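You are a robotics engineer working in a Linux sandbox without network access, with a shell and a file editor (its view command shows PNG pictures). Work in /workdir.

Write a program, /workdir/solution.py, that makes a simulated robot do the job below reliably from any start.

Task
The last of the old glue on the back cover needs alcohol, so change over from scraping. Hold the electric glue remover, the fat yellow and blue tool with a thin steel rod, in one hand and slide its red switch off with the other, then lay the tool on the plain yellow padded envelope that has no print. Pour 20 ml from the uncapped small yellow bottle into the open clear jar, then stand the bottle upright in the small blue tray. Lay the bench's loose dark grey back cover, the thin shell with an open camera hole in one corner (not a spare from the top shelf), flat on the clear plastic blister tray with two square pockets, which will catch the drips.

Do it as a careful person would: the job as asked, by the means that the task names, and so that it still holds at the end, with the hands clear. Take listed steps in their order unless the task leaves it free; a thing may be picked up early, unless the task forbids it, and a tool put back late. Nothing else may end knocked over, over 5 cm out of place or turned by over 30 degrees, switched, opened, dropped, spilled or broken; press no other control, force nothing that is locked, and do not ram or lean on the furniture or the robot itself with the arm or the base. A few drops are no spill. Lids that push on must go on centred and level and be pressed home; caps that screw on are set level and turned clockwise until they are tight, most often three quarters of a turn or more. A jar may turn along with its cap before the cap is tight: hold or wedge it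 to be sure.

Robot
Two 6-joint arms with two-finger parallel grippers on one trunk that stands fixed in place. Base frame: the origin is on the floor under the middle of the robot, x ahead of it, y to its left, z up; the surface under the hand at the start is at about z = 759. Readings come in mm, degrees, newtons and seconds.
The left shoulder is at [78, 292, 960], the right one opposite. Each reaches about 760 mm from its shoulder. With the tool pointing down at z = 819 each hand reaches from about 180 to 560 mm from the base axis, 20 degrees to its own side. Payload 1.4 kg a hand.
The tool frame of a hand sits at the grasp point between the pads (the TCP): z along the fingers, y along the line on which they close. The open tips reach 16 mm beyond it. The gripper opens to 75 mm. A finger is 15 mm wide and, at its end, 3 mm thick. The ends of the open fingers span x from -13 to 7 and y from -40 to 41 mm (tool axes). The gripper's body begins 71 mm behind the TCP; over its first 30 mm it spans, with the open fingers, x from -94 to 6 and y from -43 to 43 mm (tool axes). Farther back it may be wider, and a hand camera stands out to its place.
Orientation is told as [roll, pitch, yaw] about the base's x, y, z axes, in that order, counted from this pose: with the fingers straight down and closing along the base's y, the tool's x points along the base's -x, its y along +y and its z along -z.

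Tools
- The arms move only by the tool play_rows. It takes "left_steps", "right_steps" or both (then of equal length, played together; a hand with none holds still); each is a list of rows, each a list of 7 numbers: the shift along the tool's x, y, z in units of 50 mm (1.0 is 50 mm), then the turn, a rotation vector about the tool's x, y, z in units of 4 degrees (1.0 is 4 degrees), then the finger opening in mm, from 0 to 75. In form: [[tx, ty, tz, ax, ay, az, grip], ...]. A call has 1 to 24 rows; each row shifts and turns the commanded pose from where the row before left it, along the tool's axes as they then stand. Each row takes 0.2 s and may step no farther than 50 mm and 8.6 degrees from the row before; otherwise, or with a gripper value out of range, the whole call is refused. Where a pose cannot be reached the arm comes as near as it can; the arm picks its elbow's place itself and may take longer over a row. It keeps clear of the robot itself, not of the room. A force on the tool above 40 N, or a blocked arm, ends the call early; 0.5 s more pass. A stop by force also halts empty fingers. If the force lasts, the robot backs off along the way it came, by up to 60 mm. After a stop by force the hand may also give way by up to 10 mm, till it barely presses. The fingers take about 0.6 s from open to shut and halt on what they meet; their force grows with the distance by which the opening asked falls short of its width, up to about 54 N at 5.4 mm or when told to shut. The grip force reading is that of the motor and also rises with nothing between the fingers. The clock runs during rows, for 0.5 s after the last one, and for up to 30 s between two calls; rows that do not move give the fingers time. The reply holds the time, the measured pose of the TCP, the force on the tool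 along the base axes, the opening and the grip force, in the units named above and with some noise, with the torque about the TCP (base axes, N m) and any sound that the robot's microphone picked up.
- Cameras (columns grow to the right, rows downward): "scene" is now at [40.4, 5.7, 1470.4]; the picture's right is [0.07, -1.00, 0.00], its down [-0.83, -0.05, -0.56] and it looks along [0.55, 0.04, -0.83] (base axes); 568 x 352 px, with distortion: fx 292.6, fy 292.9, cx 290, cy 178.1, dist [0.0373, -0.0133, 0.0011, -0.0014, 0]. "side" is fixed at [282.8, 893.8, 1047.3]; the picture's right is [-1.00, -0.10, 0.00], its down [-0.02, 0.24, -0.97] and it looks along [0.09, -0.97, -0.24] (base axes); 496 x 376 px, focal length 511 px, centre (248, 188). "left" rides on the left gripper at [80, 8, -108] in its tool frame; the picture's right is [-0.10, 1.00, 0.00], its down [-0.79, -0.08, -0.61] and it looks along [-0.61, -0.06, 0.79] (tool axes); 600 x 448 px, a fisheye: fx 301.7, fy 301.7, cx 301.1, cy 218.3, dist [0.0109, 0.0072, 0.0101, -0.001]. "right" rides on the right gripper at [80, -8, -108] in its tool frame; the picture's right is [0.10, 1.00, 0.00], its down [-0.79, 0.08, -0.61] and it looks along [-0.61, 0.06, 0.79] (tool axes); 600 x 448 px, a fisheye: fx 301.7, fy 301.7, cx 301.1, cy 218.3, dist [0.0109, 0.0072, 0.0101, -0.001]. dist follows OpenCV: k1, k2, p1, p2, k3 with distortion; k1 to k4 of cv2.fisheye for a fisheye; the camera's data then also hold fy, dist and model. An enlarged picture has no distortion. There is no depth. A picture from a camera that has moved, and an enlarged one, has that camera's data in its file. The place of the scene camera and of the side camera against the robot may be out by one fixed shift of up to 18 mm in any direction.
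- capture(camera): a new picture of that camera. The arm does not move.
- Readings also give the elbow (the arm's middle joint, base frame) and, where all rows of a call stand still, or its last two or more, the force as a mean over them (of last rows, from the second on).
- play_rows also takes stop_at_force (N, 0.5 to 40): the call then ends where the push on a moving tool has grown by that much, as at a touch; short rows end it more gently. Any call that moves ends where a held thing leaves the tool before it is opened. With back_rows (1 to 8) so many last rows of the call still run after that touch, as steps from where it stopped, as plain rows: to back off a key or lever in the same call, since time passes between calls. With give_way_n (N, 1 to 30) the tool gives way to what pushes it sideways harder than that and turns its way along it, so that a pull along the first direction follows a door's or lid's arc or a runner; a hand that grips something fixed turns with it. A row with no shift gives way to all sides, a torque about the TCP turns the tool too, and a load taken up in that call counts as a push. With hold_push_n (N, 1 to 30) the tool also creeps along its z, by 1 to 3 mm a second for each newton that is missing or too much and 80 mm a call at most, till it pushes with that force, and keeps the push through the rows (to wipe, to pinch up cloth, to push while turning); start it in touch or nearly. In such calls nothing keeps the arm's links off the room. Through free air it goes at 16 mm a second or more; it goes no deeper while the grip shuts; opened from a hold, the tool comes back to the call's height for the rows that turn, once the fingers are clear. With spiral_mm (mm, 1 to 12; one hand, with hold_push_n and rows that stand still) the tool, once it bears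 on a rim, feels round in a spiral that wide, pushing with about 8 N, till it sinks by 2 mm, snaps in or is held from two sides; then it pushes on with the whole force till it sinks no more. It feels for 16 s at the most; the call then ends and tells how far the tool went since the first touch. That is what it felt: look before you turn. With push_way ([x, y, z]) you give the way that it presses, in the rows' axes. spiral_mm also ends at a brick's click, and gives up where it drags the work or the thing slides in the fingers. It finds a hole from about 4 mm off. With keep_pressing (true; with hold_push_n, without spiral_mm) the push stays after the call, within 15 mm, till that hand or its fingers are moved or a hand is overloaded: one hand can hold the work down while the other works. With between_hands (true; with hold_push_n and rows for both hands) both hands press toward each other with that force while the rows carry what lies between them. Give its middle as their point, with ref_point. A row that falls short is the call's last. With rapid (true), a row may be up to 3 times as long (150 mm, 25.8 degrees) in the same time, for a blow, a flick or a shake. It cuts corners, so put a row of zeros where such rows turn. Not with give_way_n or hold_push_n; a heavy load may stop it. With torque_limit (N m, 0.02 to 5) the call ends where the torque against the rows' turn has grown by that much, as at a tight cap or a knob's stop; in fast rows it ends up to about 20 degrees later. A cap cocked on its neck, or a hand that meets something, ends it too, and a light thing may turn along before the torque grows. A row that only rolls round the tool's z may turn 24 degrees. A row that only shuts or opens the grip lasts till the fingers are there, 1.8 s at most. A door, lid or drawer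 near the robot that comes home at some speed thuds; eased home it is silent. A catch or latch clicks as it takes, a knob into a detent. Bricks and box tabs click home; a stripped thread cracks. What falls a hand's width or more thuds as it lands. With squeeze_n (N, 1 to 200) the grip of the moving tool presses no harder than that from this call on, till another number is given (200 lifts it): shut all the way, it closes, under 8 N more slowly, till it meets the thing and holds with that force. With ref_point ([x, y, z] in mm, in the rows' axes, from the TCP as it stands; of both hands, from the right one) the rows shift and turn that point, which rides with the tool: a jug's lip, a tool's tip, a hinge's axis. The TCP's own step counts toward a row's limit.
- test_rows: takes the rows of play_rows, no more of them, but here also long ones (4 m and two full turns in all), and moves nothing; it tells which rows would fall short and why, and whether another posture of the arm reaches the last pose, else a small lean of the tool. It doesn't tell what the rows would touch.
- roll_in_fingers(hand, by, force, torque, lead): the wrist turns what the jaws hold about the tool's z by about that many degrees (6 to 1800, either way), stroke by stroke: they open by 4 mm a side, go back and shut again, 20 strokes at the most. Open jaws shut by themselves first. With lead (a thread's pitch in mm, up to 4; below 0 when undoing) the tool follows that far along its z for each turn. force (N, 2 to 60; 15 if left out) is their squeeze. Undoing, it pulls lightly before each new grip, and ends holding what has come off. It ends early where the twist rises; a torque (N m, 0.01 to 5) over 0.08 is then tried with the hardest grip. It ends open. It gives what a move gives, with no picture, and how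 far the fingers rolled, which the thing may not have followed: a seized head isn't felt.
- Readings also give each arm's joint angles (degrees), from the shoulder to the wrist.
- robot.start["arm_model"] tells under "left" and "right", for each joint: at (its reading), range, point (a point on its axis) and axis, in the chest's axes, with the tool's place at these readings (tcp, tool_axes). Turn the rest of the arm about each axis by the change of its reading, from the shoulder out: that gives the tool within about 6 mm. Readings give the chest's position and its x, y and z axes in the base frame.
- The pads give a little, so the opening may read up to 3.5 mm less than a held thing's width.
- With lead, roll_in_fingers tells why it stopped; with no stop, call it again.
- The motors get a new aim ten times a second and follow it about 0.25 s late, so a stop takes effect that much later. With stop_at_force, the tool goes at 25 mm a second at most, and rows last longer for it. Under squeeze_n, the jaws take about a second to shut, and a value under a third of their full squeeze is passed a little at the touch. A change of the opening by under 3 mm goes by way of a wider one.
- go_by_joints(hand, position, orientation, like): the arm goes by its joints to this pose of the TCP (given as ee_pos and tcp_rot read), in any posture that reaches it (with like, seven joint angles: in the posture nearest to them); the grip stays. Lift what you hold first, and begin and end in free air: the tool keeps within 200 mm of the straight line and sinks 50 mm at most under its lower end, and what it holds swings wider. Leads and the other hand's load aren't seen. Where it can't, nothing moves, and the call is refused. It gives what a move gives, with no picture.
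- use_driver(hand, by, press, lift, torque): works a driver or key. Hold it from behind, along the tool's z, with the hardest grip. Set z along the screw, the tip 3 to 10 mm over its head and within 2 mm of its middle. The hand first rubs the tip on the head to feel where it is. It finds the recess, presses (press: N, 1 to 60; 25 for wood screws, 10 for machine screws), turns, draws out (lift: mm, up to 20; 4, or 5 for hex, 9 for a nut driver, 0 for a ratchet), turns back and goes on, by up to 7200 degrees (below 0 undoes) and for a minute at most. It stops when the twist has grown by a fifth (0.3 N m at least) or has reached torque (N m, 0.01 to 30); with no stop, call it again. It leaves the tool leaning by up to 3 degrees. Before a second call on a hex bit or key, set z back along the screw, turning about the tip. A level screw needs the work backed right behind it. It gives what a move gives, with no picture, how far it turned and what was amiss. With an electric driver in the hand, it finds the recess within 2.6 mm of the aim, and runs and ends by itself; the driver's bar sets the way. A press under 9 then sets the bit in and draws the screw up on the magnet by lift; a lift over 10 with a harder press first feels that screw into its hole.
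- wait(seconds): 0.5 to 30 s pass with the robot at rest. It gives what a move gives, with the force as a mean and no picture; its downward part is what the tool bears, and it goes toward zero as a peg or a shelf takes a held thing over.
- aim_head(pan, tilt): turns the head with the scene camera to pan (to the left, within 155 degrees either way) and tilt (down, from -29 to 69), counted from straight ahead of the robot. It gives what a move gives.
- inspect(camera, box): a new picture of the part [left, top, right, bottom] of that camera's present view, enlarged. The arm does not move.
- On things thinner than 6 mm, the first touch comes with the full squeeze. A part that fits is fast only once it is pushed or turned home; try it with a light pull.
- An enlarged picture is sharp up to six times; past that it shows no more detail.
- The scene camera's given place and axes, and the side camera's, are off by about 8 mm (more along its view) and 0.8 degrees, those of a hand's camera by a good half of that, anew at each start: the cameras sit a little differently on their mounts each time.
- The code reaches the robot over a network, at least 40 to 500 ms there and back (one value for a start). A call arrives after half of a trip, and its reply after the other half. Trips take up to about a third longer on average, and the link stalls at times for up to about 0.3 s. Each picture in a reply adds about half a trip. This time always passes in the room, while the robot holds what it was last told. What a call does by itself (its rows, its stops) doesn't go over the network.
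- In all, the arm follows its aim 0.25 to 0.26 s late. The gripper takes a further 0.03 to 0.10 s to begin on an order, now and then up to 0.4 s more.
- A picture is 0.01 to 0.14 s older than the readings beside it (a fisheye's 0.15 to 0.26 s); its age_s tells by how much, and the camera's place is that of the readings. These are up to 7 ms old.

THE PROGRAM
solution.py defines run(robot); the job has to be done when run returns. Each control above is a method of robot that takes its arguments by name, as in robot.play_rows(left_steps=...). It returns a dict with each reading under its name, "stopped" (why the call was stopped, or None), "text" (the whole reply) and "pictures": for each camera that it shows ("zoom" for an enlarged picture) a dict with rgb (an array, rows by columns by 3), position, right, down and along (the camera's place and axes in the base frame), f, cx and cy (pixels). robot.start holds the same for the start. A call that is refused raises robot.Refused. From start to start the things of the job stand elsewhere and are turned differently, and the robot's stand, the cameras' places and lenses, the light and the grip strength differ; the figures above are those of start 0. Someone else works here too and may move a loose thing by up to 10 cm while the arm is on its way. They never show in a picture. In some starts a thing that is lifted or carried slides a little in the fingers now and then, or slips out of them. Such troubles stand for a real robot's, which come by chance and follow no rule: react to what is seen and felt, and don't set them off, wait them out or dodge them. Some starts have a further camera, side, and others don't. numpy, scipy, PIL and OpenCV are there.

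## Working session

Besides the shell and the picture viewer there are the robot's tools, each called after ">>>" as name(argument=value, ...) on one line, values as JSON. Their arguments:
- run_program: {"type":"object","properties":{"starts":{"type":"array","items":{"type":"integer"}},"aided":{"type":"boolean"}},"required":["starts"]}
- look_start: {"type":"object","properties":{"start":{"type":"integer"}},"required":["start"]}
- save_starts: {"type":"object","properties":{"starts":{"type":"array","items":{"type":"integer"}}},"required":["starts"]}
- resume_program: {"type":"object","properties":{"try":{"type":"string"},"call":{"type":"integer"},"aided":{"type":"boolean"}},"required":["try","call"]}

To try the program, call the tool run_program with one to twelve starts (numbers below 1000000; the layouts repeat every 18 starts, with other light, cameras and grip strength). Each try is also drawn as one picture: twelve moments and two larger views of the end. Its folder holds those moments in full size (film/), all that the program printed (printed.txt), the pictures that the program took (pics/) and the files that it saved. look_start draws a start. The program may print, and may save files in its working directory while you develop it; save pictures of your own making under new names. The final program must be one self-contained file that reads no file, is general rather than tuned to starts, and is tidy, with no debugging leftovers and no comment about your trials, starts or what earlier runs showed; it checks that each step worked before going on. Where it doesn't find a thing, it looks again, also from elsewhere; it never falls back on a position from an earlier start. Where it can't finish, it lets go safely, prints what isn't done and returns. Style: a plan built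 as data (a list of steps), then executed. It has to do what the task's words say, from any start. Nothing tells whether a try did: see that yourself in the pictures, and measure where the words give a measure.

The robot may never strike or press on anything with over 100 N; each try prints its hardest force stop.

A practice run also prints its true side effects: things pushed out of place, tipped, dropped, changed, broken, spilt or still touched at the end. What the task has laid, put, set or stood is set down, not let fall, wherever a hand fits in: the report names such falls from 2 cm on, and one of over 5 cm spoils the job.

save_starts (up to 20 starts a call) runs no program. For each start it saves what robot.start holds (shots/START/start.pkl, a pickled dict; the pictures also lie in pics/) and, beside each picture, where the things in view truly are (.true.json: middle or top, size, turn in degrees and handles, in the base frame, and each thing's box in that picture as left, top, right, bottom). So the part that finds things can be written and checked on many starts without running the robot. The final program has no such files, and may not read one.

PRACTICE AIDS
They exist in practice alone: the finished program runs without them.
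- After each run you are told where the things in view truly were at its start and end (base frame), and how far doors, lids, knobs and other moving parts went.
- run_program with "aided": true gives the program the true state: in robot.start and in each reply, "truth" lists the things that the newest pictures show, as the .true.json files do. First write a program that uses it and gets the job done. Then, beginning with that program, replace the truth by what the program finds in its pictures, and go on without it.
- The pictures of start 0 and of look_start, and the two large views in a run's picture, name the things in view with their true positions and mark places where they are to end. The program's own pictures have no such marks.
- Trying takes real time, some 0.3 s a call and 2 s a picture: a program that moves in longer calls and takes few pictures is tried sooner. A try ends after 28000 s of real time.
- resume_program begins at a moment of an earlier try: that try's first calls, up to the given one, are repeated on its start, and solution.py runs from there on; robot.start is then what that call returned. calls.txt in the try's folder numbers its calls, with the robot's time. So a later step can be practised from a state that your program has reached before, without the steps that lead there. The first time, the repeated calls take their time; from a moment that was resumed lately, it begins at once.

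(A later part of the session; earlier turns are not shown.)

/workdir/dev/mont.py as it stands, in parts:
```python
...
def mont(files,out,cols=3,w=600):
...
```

```bash
cd /workdir; cat > dev/ds.py <<'E'
import pickle,re,cv2,json,numpy as np,glob
def load(run,n):
    f=[x for x in glob.glob(f'{run}/pics/{n:03d}_*.png')][0]
    c={k:(np.array(v) if isinstance(v,list) else v) for k,v in json.load(open(f[:-4]+'.json')).items()}
    c['rgb']=cv2.imread(f)[:,:,::-1].copy();c['file']=f;return c
def tags(run):
    T={}
    for l in open(run+'/printed.txt'):
        if l.startswith('@'):
            _,n,s=l.strip().split(' ',2);T.setdefault(s,[]).append(int(n)+1)
    return T
def log(run): return pickle.load(open(run+'/log.pkl','rb'))
def truth(run):
    T={}
    for e in log(run)[::-1]:
        for t in e[2].get('truth',[]):T[t['name']]=t
    return T
E
cd dev; python3 - <<'E'
from ds import *;from mont import mont
print(log('../runs/005_start5')[-1][2]['text'][:300]); print({k:v for k,v in log('../runs/005_start5')[-1][2].items() if 'left' not in k and k not in('truth','text')})
fs=[]
for s in range(6):
    r=f'../runs/005_start{s}';T=tags(r)
    fs+=[load(r,T['jarside'][0])['file']]
mont(fs,'/tmp/a.png',3,560)
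fs=[]
for s in (0,1,2):
    r=f'../runs/005_start{s}';T=tags(r)
    fs+=[load(r,T[k][0]+1)['file'] for k in('tool','bottle','jar','phone back cover','two-pocket blister tray')]
mont(fs,'/tmp/b.png',5,340)
E
```

```text
t: 99.9
left_ee_pos: [260.7, 469.1, 987.7]
left_tcp_rot: [-0.3, -0.1, 9.5]
left_contact_force: [-0.1, -0.7, 0.0]
left_moment: [-0.02, -0.02, -0.03]
left_gripper_width: 75.0
left_finger_force: 0.1
left_joint angles: [-36.0, 6.4, 0.0, 96.1, 77.6, 89.7, -26.5]
left_elbow: [97.8, 328.0, 1220.9]
right_ee
{'stopped': None, 't': 99.9, 'right_ee_pos': [414.5, -486.0, 989.3], 'right_tcp_rot': [-2.4, -4.1, 0.1], 'right_contact_force': [1.5, -0.9, -0.2], 'right_moment': [-0.15, -0.3, 0.0], 'right_gripper_width': 75.2, 'right_finger_force': 0.1, 'right_joint angles': [-24.8, 35.8, 0.0, 54.7, 84.8, 90.5, -24.9], 'right_elbow': [221.4, -372.1, 1175.5], 'right hand out of reach, approached as far as the arm can': 'row 5 (row 5: joint 4 at its end (1 is at the shoulder); short by 26.0 mm and 0.0 degrees)', "right joints allow a turn about the tool's z of": [20.0, -90.0], 'chest position': [0.2, -0.1, 960.0], 'chest axes': [[1.0, 0.0, 0.0], [0.0, 1.0, 0.0], [0.0, 0.0, 1.0]], 'head pan, tilt': [0.1, 58.1]}Traceback (most recent call last):
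  File "<stdin>", line 6, in <module>
  File "/workdir/dev/ds.py", line 3, in load
    f=[x for x in glob.glob(f'{run}/pics/{n:03d}_*.png')][0]
      ~~~~~~~~~~~~~~~~~~~~~~~~~~~~~~~~~~~~~~~~~~~~~~~~~~~^^^
IndexError: list index out of range
```

View /tmp/a.png

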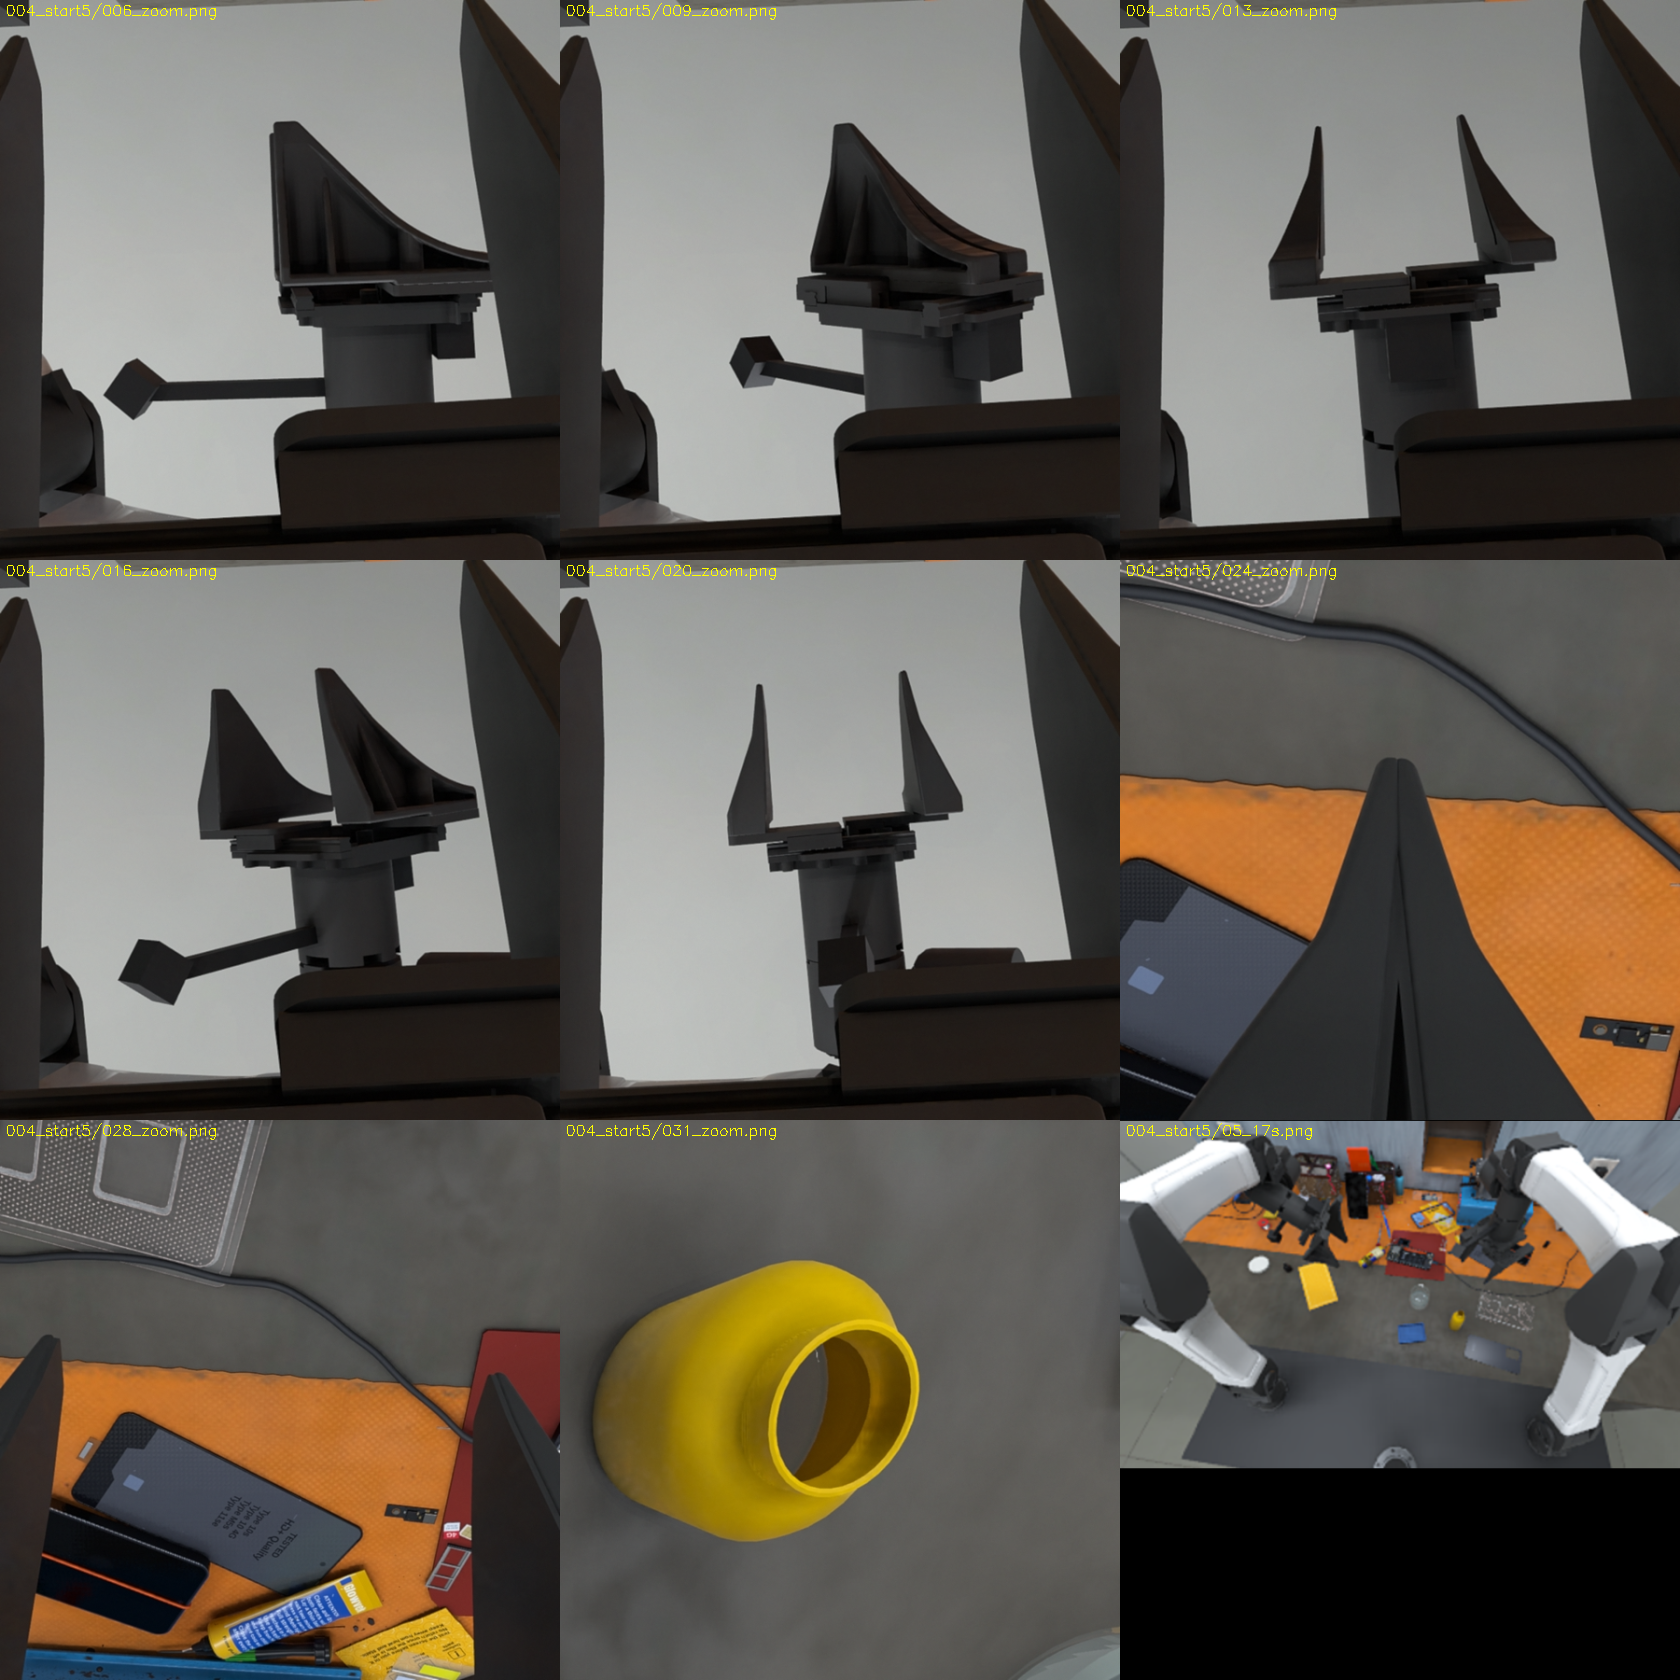

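View /tmp/b.png

```text
The path /tmp/b.png does not exist. Please provide a valid path.
```

```bash
cd /workdir/dev; df -h /workdir | tail -1; cat > ds.py <<'E'
import pickle,re,cv2,json,numpy as np,glob,functools
@functools.lru_cache(50)
def log(run): return pickle.load(open(run+'/log.pkl','rb'))
@functools.lru_cache(50)
def index(run):
    fs=sorted((f for f in glob.glob(f'{run}/pics/*.png') if '/000_' not in f),key=lambda f:int(f.split('/')[-1].split('_')[0]))
    ns=[i+1 for i,e in enumerate(log(run)) if e[3]]
    return dict(zip(ns[::-1],fs[::-1]))
def load(run,n):
    f=index(run)[n];e=log(run)[n-1]
    c=dict(list(e[3].values())[0]);c['rgb']=cv2.imread(f)[:,:,::-1].copy();c['file']=f;c['camera']=e[1]['camera'];c['reading']=e[4];return c
def tags(run):
    T={}
    for l in open(run+'/printed.txt'):
        if l.startswith('@'):
            _,n,s=l.strip().split(' ',2);T.setdefault(s,[]).append(int(n)+1)
    return T
def truth(run):
    T={}
    for e in log(run)[::-1]:
        for t in e[2].get('truth',[]):T[t['name']]=t
    return T
E
python3 - <<'E'
from ds import *;from mont import mont
fs=[]
for s in range(6):
    r=f'../runs/005_start{s}';T=tags(r)
    fs+=[load(r,T['jarside'][0])['file']]
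mont(fs,'/tmp/a.png',3,500)
fs=[]
for s in (0,1,2):
    r=f'../runs/005_start{s}';T=tags(r)
    fs+=[load(r,T[k][0]+1)['file'] for k in('tool','bottle','jar','phone back cover','two-pocket blister tray')]
mont(fs,'/tmp/b.png',5,320)
E
```

```text
/dev/vda        252G  1.6G   80G   2% /
```

View /tmp/a.png

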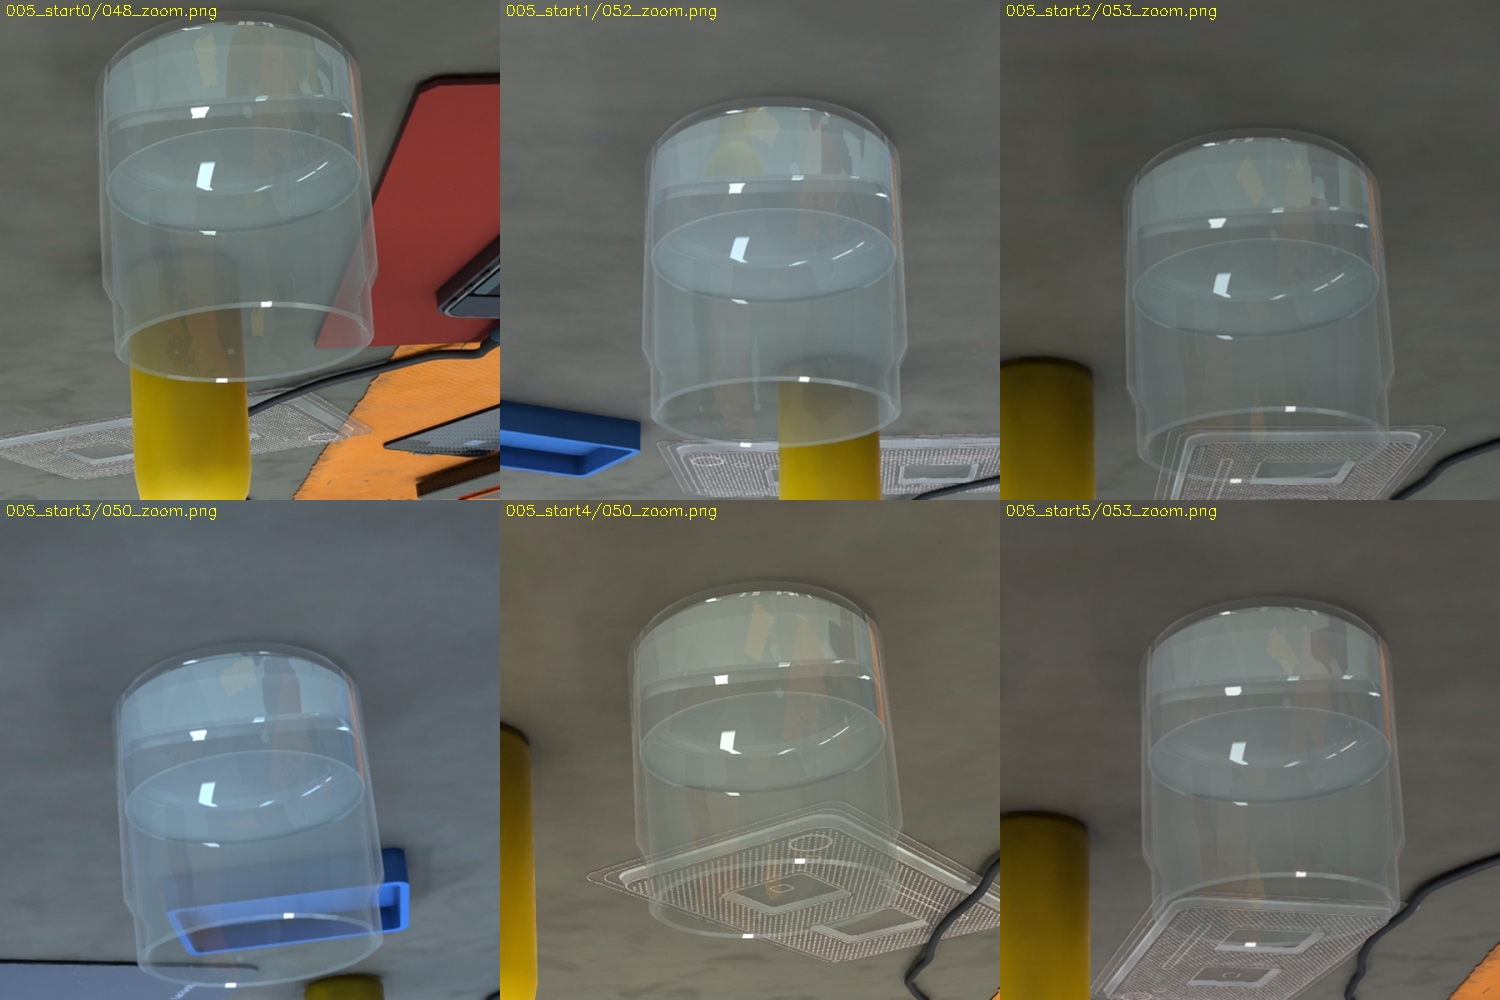

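View /tmp/b.png

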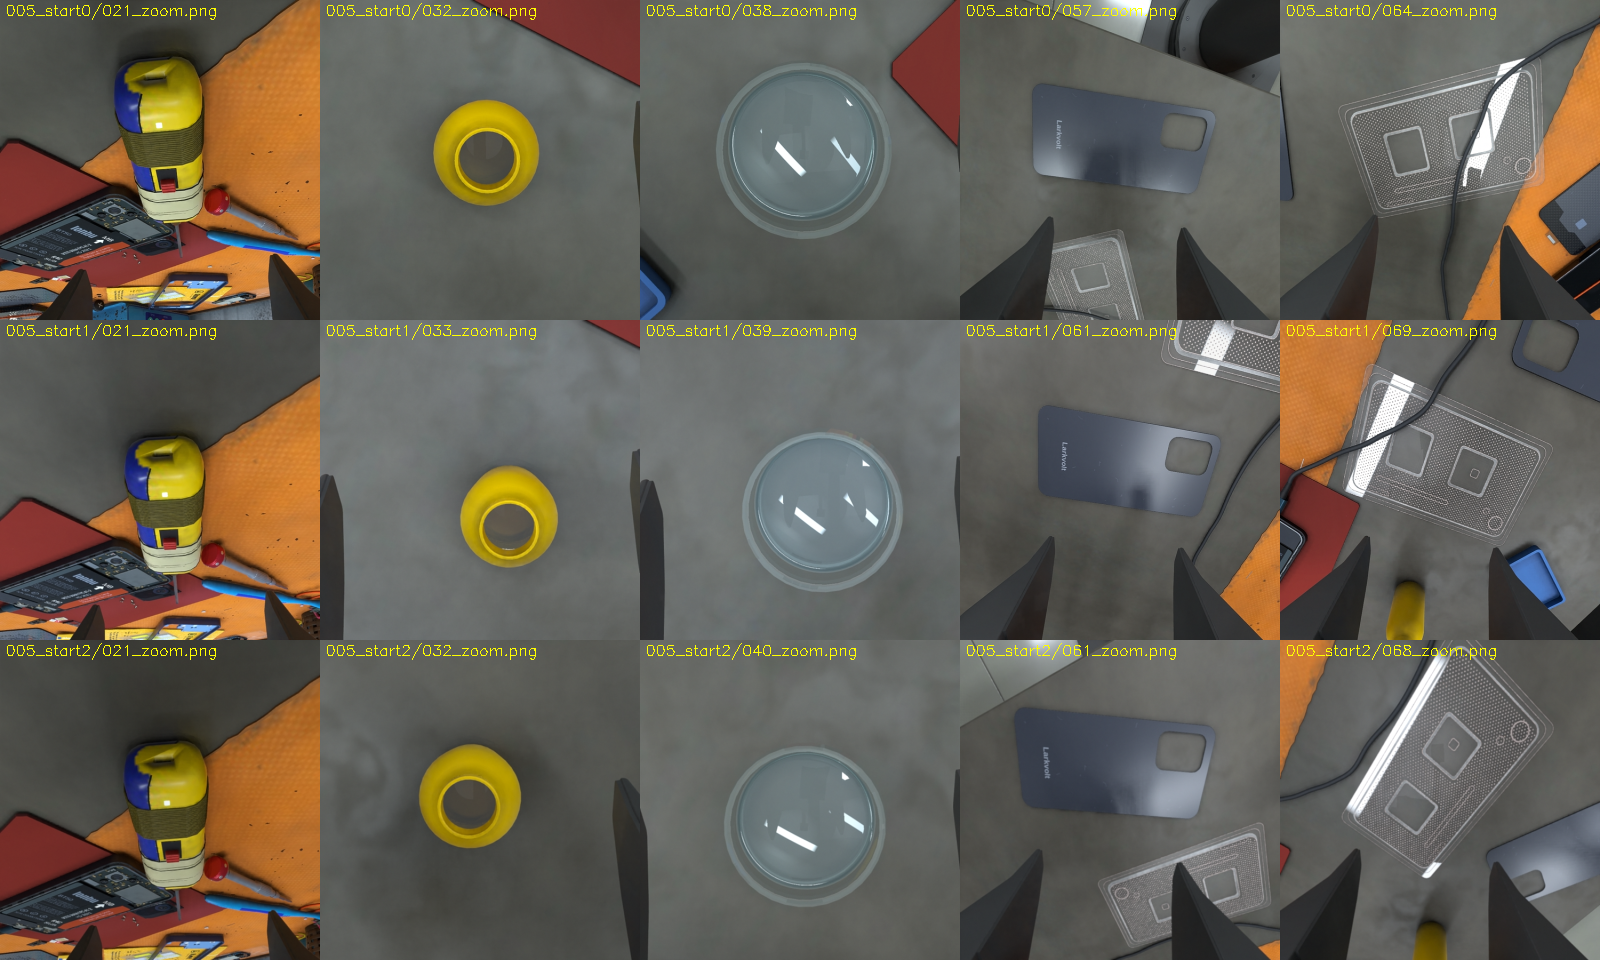

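```bash
cd /workdir; ls; ls dev; cat dev/a_geom.py; cat dev/b_arm.py
```

```text
dev
pics
runs
shots
solution.py
start0
tl.py
a_geom.py
b_arm.py
dbg.py
ds.py
fitbox.py
lib0.py
mont.py
p1.py
p2.py
p3.py
t.py
t2.py
import itertools

import cv2
import numpy as np
from scipy.optimize import least_squares
from scipy.spatial.transform import Rotation

TABLE = 759.0


class Trouble(Exception):
    """A step cannot be finished."""


# ---------------------------------------------------------------- poses (4 x 4, mm and degrees)

def shift(x=0.0, y=0.0, z=0.0):
    pose = np.eye(4)
    pose[:3, 3] = x, y, z
    return pose


def turn(x=0.0, y=0.0, z=0.0):
    pose = np.eye(4)
    pose[:3, :3] = cv2.Rodrigues(np.radians([x, y, z]))[0]
    return pose


def place(pose):
    return pose[..., :3, 3]


def turning(pose):
    return Rotation.from_matrix(pose[:3, :3]).as_rotvec(degrees=True)


def heading(pose):
    return np.degrees(np.arctan2(pose[1, 0], pose[0, 0]))


def carry(pose, points):
    return np.asarray(points, float) @ np.swapaxes(pose[..., :3, :3], -1, -2) + (
        place(pose) if pose.ndim == 2 else place(pose)[:, None])


def put(pose, point):
    """The same orientation at another place."""
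    return shift(*(np.asarray(point) - place(pose))) @ pose


def unit(vectors):
    return vectors / (np.linalg.norm(vectors, axis=-1, keepdims=True) + 1e-9)


def straight(start, end, step=20.0, swing=6.0):
    """Poses along the straight way from start to end, without the start."""
    way, angle = place(end) - place(start), turning(inv(start) @ end)
    count = int(np.ceil(max(np.linalg.norm(way) / step, np.linalg.norm(angle) / swing, 1e-6)))
    return [shift(*way * k) @ start @ turn(*angle * k) for k in np.arange(1, count + 1) / count]


def downward(yaw=0.0, lean=0.0):
    """Fingers down, leaning toward the yaw direction; a negative lean lifts the camera."""
    return turn(z=yaw) @ turn(y=-lean) @ DOWN


inv, norm = np.linalg.inv, np.linalg.norm
DOWN = np.diag([-1.0, 1.0, -1.0, 1.0])


# ---------------------------------------------------------------- arms

UPPER_ARM, FOREARM, CRANK, WRIST_LINK = 264.0, 252.2, 13.76, 74.0
WRIST = np.array([-44.0, 0.0, -166.4])      # where the last two joint axes meet, tool frame
FINGER = np.array([(5, 16, 3), (-6, 16, 3), (-20, -3, 6), (-35, -22, 9), (-48, -35, 16), (-60, -45, 20),
                   (-77, -52, 25), (-94, -55, 26), (-94, -68, 26), (-44, -68, 26), (6, -68, 26),
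                   (6, -55, 26), (6, -38, 17), (6, -18, 8), (6, 0, 5)], float)    # x, z, thickness


def hand_spheres(opening, side):
    """The gripper as rows of x, y, z, radius in the tool frame."""
    rows = [(x, s * (opening / 2 + t * outer), z, 0) for x, z, t in FINGER for s in (-1, 1) for outer in (0, 1)]
    rows += [(x, y, z, 0) for x in (6, -19, -44, -69, -94) for y in (-43, -21, 0, 21, 43) for z in (-72, -90)]
    rows += [(-44, 0, -105, 31), (-44, 0, -135, 31), (-44, 0, -166, 42), (-84, 0, -100, 16),
             (80, 8 * side, -108, 18), (50, 6 * side, -110, 8), (20, 4 * side, -112, 8)]
    return np.array(rows, float)


class Arm:
    def __init__(self, link, name):
        self.link, self.name = link, name
        self.side = 1 if name == "left" else -1
        self.shoulder = np.array(link.reading["chest position"]) + [60, 300 * self.side, 0]
        self.aim = self.pose
        self.opening = 75.0
        self.mount = np.zeros(3)             # how far the camera sits from its given place, tool frame
        self.load = np.zeros((0, 4))         # spheres of the held thing, tool frame

    @property
    def pose(self):
        reading = self.link.reading
        roll, pitch, yaw = reading[self.name + "_tcp_rot"]
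        return shift(*reading[self.name + "_ee_pos"]) @ turn(z=yaw) @ turn(y=pitch) @ turn(x=roll) @ DOWN

    @property
    def width(self):
        return self.link.reading[self.name + "_gripper_width"]

    def joints(self, poses):
        """Joint angles with the elbow up: azimuth, shoulder, elbow, wrist pitch, wrist swing, roll."""
        x, z = poses[..., :3, 0], poses[..., :3, 2]
        way = place(poses) + poses[..., :3, :3] @ WRIST - self.shoulder
        out = unit(way * [1, 1, 0])
        across = np.cross([0, 0, 1], out)
        pitch = np.arctan2((z * out).sum(-1), z[..., 2]) % (2 * np.pi)
        swing = np.arcsin(np.clip((z * across).sum(-1), -1, 1))
        plain = np.cos(pitch)[..., None] * out - np.sin(pitch)[..., None] * [0, 0, 1]
        roll = np.arctan2((np.cross(plain, x) * z).sum(-1), (plain * x).sum(-1))
        reach = (way * out).sum(-1) - 20 - WRIST_LINK * np.sin(pitch)
        rise = way[..., 2] - WRIST_LINK * np.cos(pitch)
        bend = np.arccos(np.clip((reach ** 2 + rise ** 2 - UPPER_ARM ** 2 - FOREARM ** 2)
                                 / (2 * UPPER_ARM * FOREARM), -1, 1))
        upper = np.arctan2(reach, rise) - np.arctan2(FOREARM * np.sin(bend), UPPER_ARM + FOREARM * np.cos(bend))
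        elbow = bend + np.radians(CRANK)
        azimuth = np.arctan2(out[..., 1], out[..., 0])
        return np.degrees(np.stack([azimuth, upper, elbow, pitch - upper - elbow, swing, roll], -1))

    def forward(self, q):
        pose = shift(*self.shoulder) @ turn(z=q[0]) @ shift(x=20) @ turn(y=q[1]) @ shift(z=UPPER_ARM)
        pose = pose @ turn(y=q[2] - CRANK) @ shift(z=FOREARM) @ turn(y=q[3] + CRANK) @ shift(z=WRIST_LINK)
        return pose @ turn(x=-q[4]) @ turn(z=q[5]) @ shift(*-WRIST)

    def slack(self, poses):
        """Degrees left to the nearest joint limit or stretched posture."""
        q = self.joints(np.asarray(poses))
        return np.minimum.reduce([80 - abs(q[..., 0]), q[..., 1] + 40, q[..., 2] - 26, 168 - q[..., 2],
                                  85 - abs(q[..., 3]), 76 - abs(q[..., 4]), 115 - abs(q[..., 5])])

    def spheres(self, poses, opening=None):
        """Centres (poses x n x 3) and radii of hand, load, wrist and forearm."""
        poses = np.reshape(poses, (-1, 4, 4))
        own = np.vstack([hand_spheres(self.opening if opening is None else opening, self.side), self.load])
        q = np.radians(self.joints(poses))
        out = np.stack([np.cos(q[:, 0]), np.sin(q[:, 0]), 0 * q[:, 0]], -1)

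        def along(angle):
            return np.sin(angle)[:, None] * out + np.cos(angle)[:, None] * [0, 0, 1]
        elbow = self.shoulder + 20 * out + UPPER_ARM * along(q[:, 1])
        fore = FOREARM * along(q[:, 1] + q[:, 2] - np.radians(CRANK))
        links = np.stack([elbow + k * fore for k in (0, 0.25, 0.5, 0.75, 1)], 1)
        return np.concatenate([carry(poses, own[:, :3]), links], 1), np.r_[own[:, 3], [50] * 5]

    def follow(self, path, opening=None, **options):
        """Play the poses, one a row. Returns False where the arm was stopped or fell short."""
        if opening is not None:
            self.opening = float(opening)
        for first in range(0, len(path), 24):
            rows = []
            for pose in path[first:first + 24]:
                step, self.aim = inv(self.aim) @ pose, pose
                rows.append([*map(float, place(step) / 50), *map(float, turning(step) / 4), self.opening])
            reply = self.link.call("play_rows", **{self.name + "_steps": rows}, **options)
            if reply["stopped"] or "short" in reply["text"]:
                self.aim = self.pose
                return False
        return True

    def move(self, goal, step=20.0, swing=6.0, **options):
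        return self.follow(straight(self.aim, goal, step, swing), **options)

    def settle(self, goal, within=1.0, tries=4):
        """Take out what the soft joints leave between the reading and the goal."""
        for _ in range(tries):
            gap, angle = place(goal) - place(self.pose), turning(goal @ inv(self.pose))
            if norm(gap) < within and norm(angle) < 0.6 * within:
                break
            self.move(put(turn(*0.8 * angle) @ self.aim, place(self.aim) + 0.8 * gap))


class Link:
    """The robot and its newest readings."""

    def __init__(self, robot):
        self.robot, self.reading = robot, dict(robot.start)

    def call(self, control, **arguments):
        reply = getattr(self.robot, control)(**arguments)
        self.reading.update(reply)
        return reply
```

```bash
cd /workdir; cat dev/dbg.py; cat dev/p3.py; cat dev/ds.py; cat dev/mont.py; cat dev/lib0.py
```

```text
import pickle, time, atexit
np.set_printoptions(suppress=True,precision=1,linewidth=200)
LOG=[];TRUTH={}
_call=Link.call
def _logged(self,control,**a):
    r=_call(self,control,**a)
    LOG.append((control,a,{k:v for k,v in r.items() if k!='pictures'},{c:{k:v for k,v in p.items() if k!='rgb'} for c,p in r.get('pictures',{}).items()},dict((k,v) for k,v in self.reading.items() if k not in('pictures','truth','text','arm_model'))))
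    for t in r.get('truth',[]): TRUTH[t['name']]=t
    extra=[l for l in r['text'].split('\n') if l.split(':')[0] not in r or l.startswith('sound')] if control=='play_rows' else []
    if r['stopped'] or extra: print('  #',len(LOG),control,r['stopped'],extra)
    return r
Link.call=_logged
def dump(): pickle.dump(LOG,open('log.pkl','wb'))
def tag(s): print('@',len(LOG),s)
def show(a,s=''):
    r=a.link.reading
    print('  ',len(LOG),s,a.name,'at',place(a.pose),'lag',place(a.pose)-place(a.aim),turning(a.pose@inv(a.aim)),'F',r[a.name+'_contact_force'],'w',a.width,r[a.name+'_finger_force'])

def jmove(a,goal):
    q0,q1=a.joints(a.aim),a.joints(goal)
    assert a.slack(goal)>-3,(a.name,q1)
    path=[];last=a.aim
    for k in np.linspace(0,1,41)[1:]: path.append(a.forward(q0+(q1-q0)*k))
    out=[];i=0
    while i<len(path):
        j=i
        while j+1<len(path) and len(straight(last,path[j+1],45,8))==1:j+=1
        out+=straight(last,path[j],45,8);last=path[j];i=j+1
    a.follow(out)
def travel(a,goal):
    z=930
    if a.aim[2,3]<z-20: a.move(shift(z=z-a.aim[2,3])@a.aim,45)
    jmove(a,shift(z=max(0,z-goal[2,3]))@goal);a.move(goal,40)
def zoom(a,P,rad):
    c=a.pose@[80,8*a.side,-108,1];d=(inv(a.pose)@[*P,1])[:3]-[80,8*a.side,-108]
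    s=a.side;X=np.array([[-.1*s,.995,0],[-.79,-.08*s,-.61],[-.61,-.06*s,.79]])@d
    th=np.arctan2(norm(X[:2]),X[2]);u=np.array([301,218])+302*th*unit(X[:2]);h=min(210,302*np.arctan(rad/norm(d)))
    u=np.clip(u,h,np.array([600,448])-h)
    a.link.call('inspect',camera=a.name,box=[int(v) for v in(*(u-h),*(u+h))])
def best(a,f,pref=None):
    ys=np.arange(-180,180,10);sc=[min(a.slack(np.array(f(y))).min(),15)-(0 if pref is None else abs((y-pref+180)%360-180)/100) for y in ys];return ys[np.argmax(sc)]
def run(robot):
    L=Link(robot);l,r=Arm(L,'left'),Arm(L,'right')
    for t in robot.start['truth']:TRUTH[t['name']]=t
    for a in(l,r):
        travel(a,shift(260,470*a.side,990)@downward(10*a.side));show(a)
    L.call('aim_head',pan=0,tilt=58)
    tag('scene');c=L.call('capture',camera='scene')['pictures']['scene'];f=c['f']
    for i in(-1,0):
        for j in(-1,0):
            w=f*.72;h=w*352/568;x=290+i*w*.92-w*.04;y=178+j*h*.9-h*.05
            tag('tile');L.call('inspect',camera='scene',box=[int(x),int(y),int(x+w),int(y+h)])
    C=lambda n:np.array(TRUTH[n]['centre'])
    for a in(l,r):
        tag('park '+a.name);L.call('capture',camera=a.name);tag('fingers '+a.name);zoom(a,place(a.pose),62)
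    t=C('electric glue remover');g=shift(*t)@turn(z=-38)@shift(x=-28)@downward(0,40)
    travel(l,shift(z=70)@g);tag('tool');L.call('capture',camera='left');zoom(l,t,75)
    e=C('wide padded envelope');travel(l,shift(*e)@shift(z=140)@downward(0,35));tag('envelope');L.call('capture',camera='left')
    b=C('yellow needle bottle');f=lambda y:[shift(b[0],b[1],900)@downward(y,-30)];travel(l,f(best(l,f))[0]);tag('bottle');L.call('capture',camera='left');zoom(l,b,60)
    j=C('alcohol jar');f=lambda y:[shift(j[0],j[1],890)@downward(y,-30)];travel(l,f(best(l,f))[0]);tag('jar');L.call('capture',camera='left');zoom(l,j,60)
    j=C('screw tray');f=lambda y:[shift(j[0],j[1],890)@downward(y,-30)];travel(l,f(best(l,f))[0]);tag('tray');L.call('capture',camera='left');zoom(l,j,70)
    j=C('alcohol jar');travel(l,shift(j[0]-20,j[1]+150,865)@downward(-82,38));tag('jarside');zoom(l,j,55)
    travel(l,shift(260,470,990)@downward(10))
    for n in('phone back cover','two-pocket blister tray'):
        j=C(n);f=lambda y:[shift(j[0],j[1],875)@turn(z=y)@shift(x=40)@downward(0,-10)];travel(r,f(best(r,f,TRUTH[n]['yaw']))[0]);tag(n);L.call('capture',camera='right');zoom(r,j,125)
    if abs(j[0]-400)<1:
        travel(r,shift(400,-480,800)@downward(0));show(r)
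        for i in range(3):
            r.move(shift(z=-6)@r.aim,6);show(r)
        for i in range(8):
            r.move(shift(z=-2)@r.aim,6);show(r)
        r.move(shift(z=30)@r.aim);show(r)
        r.move(shift(z=-50)@r.aim,5,stop_at_force=8);show(r)
        r.move(shift(z=50)@r.aim);show(r)
        r.move(shift(z=300)@r.aim,40);show(r)
    dump()
import pickle,re,cv2,json,numpy as np,glob,functools
@functools.lru_cache(50)
def log(run): return pickle.load(open(run+'/log.pkl','rb'))
@functools.lru_cache(50)
def index(run):
    fs=sorted((f for f in glob.glob(f'{run}/pics/*.png') if '/000_' not in f),key=lambda f:int(f.split('/')[-1].split('_')[0]))
    ns=[i+1 for i,e in enumerate(log(run)) if e[3]]
    return dict(zip(ns[::-1],fs[::-1]))
def load(run,n):
    f=index(run)[n];e=log(run)[n-1]
    c=dict(list(e[3].values())[0]);c['rgb']=cv2.imread(f)[:,:,::-1].copy();c['file']=f;c['camera']=e[1]['camera'];c['reading']=e[4];return c
def tags(run):
    T={}
    for l in open(run+'/printed.txt'):
        if l.startswith('@'):
            _,n,s=l.strip().split(' ',2);T.setdefault(s,[]).append(int(n)+1)
    return T
def truth(run):
    T={}
    for e in log(run)[::-1]:
        for t in e[2].get('truth',[]):T[t['name']]=t
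    return T
import cv2,numpy as np,sys
def mont(files,out,cols=3,w=600):
    ims=[]
    for f in files:
        i=cv2.imread(f) if isinstance(f,str) else f
        i=cv2.resize(i,(w,int(i.shape[0]*w/i.shape[1])),interpolation=cv2.INTER_AREA if w<i.shape[1] else cv2.INTER_CUBIC)
        if isinstance(f,str): cv2.putText(i,'/'.join(f.split('/')[-3::2]),(5,15),0,0.5,(0,255,255),1)
        ims.append(i)
    h=max(i.shape[0] for i in ims)
    ims=[cv2.copyMakeBorder(i,0,h-i.shape[0],0,0,0) for i in ims]
    while len(ims)%cols: ims.append(np.zeros_like(ims[0]))
    cv2.imwrite(out,np.vstack([np.hstack(ims[i:i+cols]) for i in range(0,len(ims),cols)]))
if __name__=='__main__': mont(sys.argv[4:],sys.argv[1],int(sys.argv[2]),int(sys.argv[3]))
import numpy as np, cv2, time, json, pickle
from scipy.spatial.transform import Rotation as Rot
R0=np.diag([-1.,1,-1])
def rpy2R(r): return Rot.from_euler('xyz',r,degrees=True).as_matrix()@R0
def R2rpy(R): return Rot.from_matrix(R@R0).as_euler('xyz',degrees=True)
def rotv(v): return Rot.from_rotvec(np.asarray(v,float),degrees=True).as_matrix()
def logR(R): return Rot.from_matrix(R).as_rotvec(degrees=True)
def pose(r,h): return np.array(r[h+'_ee_pos'],float),rpy2R(r[h+'_tcp_rot'])
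def project(c,P):
    P=np.atleast_2d(P)-c['position']
    X=np.stack([P@c['right'],P@c['down'],P@c['along']],-1)
    fx=c['f'];fy=c.get('fy',fx);m=c.get('model')
    if m=='fisheye':
        r=np.hypot(X[...,0],X[...,1])+1e-9;th=np.arctan2(r,X[...,2]);k=c['dist']
        d=th*(1+k[0]*th**2+k[1]*th**4+k[2]*th**6+k[3]*th**8)
        x=X[...,0]/r*d;y=X[...,1]/r*d
    else:
        x=X[...,0]/X[...,2];y=X[...,1]/X[...,2]
        if m=='radial':
            k1,k2,p1,p2,k3=c['dist'];r2=x*x+y*y;g=1+k1*r2+k2*r2**2+k3*r2**3
            x,y=x*g+2*p1*x*y+p2*(r2+2*x*x),y*g+p1*(r2+2*y*y)+2*p2*x*y
    return np.stack([c['cx']+fx*x,c['cy']+fy*y],-1)
def truth(r): return {t['name']:t for t in r.get('truth',[])}
class H:
    def __init__(s,robot):
        s.r=robot;s.last=robot.start;s.cmd={h:pose(robot.start,h) for h in('left','right')};s.g={'left':75,'right':75};s.log=[]
    def rows(s,h,p,R,g=None,v=40,w=8):
        p0,Ra=s.cmd[h];p=np.array(p,float);rv=logR(Ra.T@R)
        n=int(max(1,np.ceil(np.linalg.norm(p-p0)/v),np.ceil(np.linalg.norm(rv)/w)));out=[]
        if g is not None:s.g[h]=g
        for i in range(n):
            Ri=Ra@rotv(rv*i/n);out.append([float(x) for x in[*(Ri.T@(p-p0)/n/50),*(rv/n/4),s.g[h]]])
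        s.cmd[h]=(p,R);return out
    def move(s,h,p,R,g=None,v=40,w=8,**k):
        rows=s.rows(h,p,R,g,v,w)
        for i in range(0,len(rows),24):
            s.last=s.r.play_rows(**{h+'_steps':rows[i:i+24]},**k)
            if s.last['stopped']: break
        a,b=pose(s.last,h)
        print(h,'cmd',np.round(p,1),'err',np.round(a-p,1),np.round(logR(b@R.T),1),'q',s.last[h+'_joint angles'],'F',s.last[h+'_contact_force'],'w',s.last[h+'_gripper_width'],s.last['stopped'])
        return s.last
    def zoom(s,cam,P,half):
        c=s.r.capture(camera=cam)['pictures'][cam];u=project(c,np.array(P,float))[0];h,w=c['rgb'].shape[:2];hy=half*h/w
        x=np.clip(u[0],half,w-half);y=np.clip(u[1],hy,h-hy)
        q=s.r.inspect(camera=cam,box=[int(x-half),int(y-hy),int(x+half),int(y+hy)])
        return q
def ori(yaw,pitch=0,roll=0):
    return rotv([0,0,yaw])@rotv([0,-pitch,0])@rotv([roll,0,0])@R0
class Arm:
    def __init__(s,m,chest):
        i=[0,1,3,4,5,6];s.at=np.array(m['at'])[i];s.lim=np.array(m['range'])[i];s.pt=np.array(m['point'])[i]+chest
        s.ax=np.array(m['axis'])[i];s.ax/=np.linalg.norm(s.ax,axis=1)[:,None]
        s.tcp=np.array(m['tcp'])+chest;u,_,v=np.linalg.svd(np.array(m['tool_axes']).T);s.R=u@v
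        s.K=[np.array([[0,-a[2],a[1]],[a[2],0,-a[0]],[-a[1],a[0],0]]) for a in s.ax]
    def fk(s,q):
        R=np.eye(3);t=np.zeros(3);P=[];A=[]
        for k,d in enumerate(np.radians(q-s.at)):
            P.append(R@s.pt[k]+t);A.append(R@s.ax[k])
            Q=np.eye(3)+np.sin(d)*s.K[k]+(1-np.cos(d))*s.K[k]@s.K[k]
            t=t+R@(s.pt[k]-Q@s.pt[k]);R=R@Q
        return R@s.tcp+t,R@s.R,np.array(P),np.array(A)
    def ik(s,p,R,q):
        q=np.array(q,float)
        for _ in range(40):
            a,B,P,A=s.fk(q);e=np.r_[p-a,200*np.radians(logR(R@B.T))]
            if np.linalg.norm(e)<.1:break
            J=np.vstack([np.cross(A,a-P).T,200*A.T]);d=np.degrees(np.linalg.solve(J.T@J+25*np.eye(6),J.T@e))
            q=np.clip(q+d*min(1,20/abs(d).max()),s.lim[:,0],s.lim[:,1])
        return q,np.linalg.norm(e)
```

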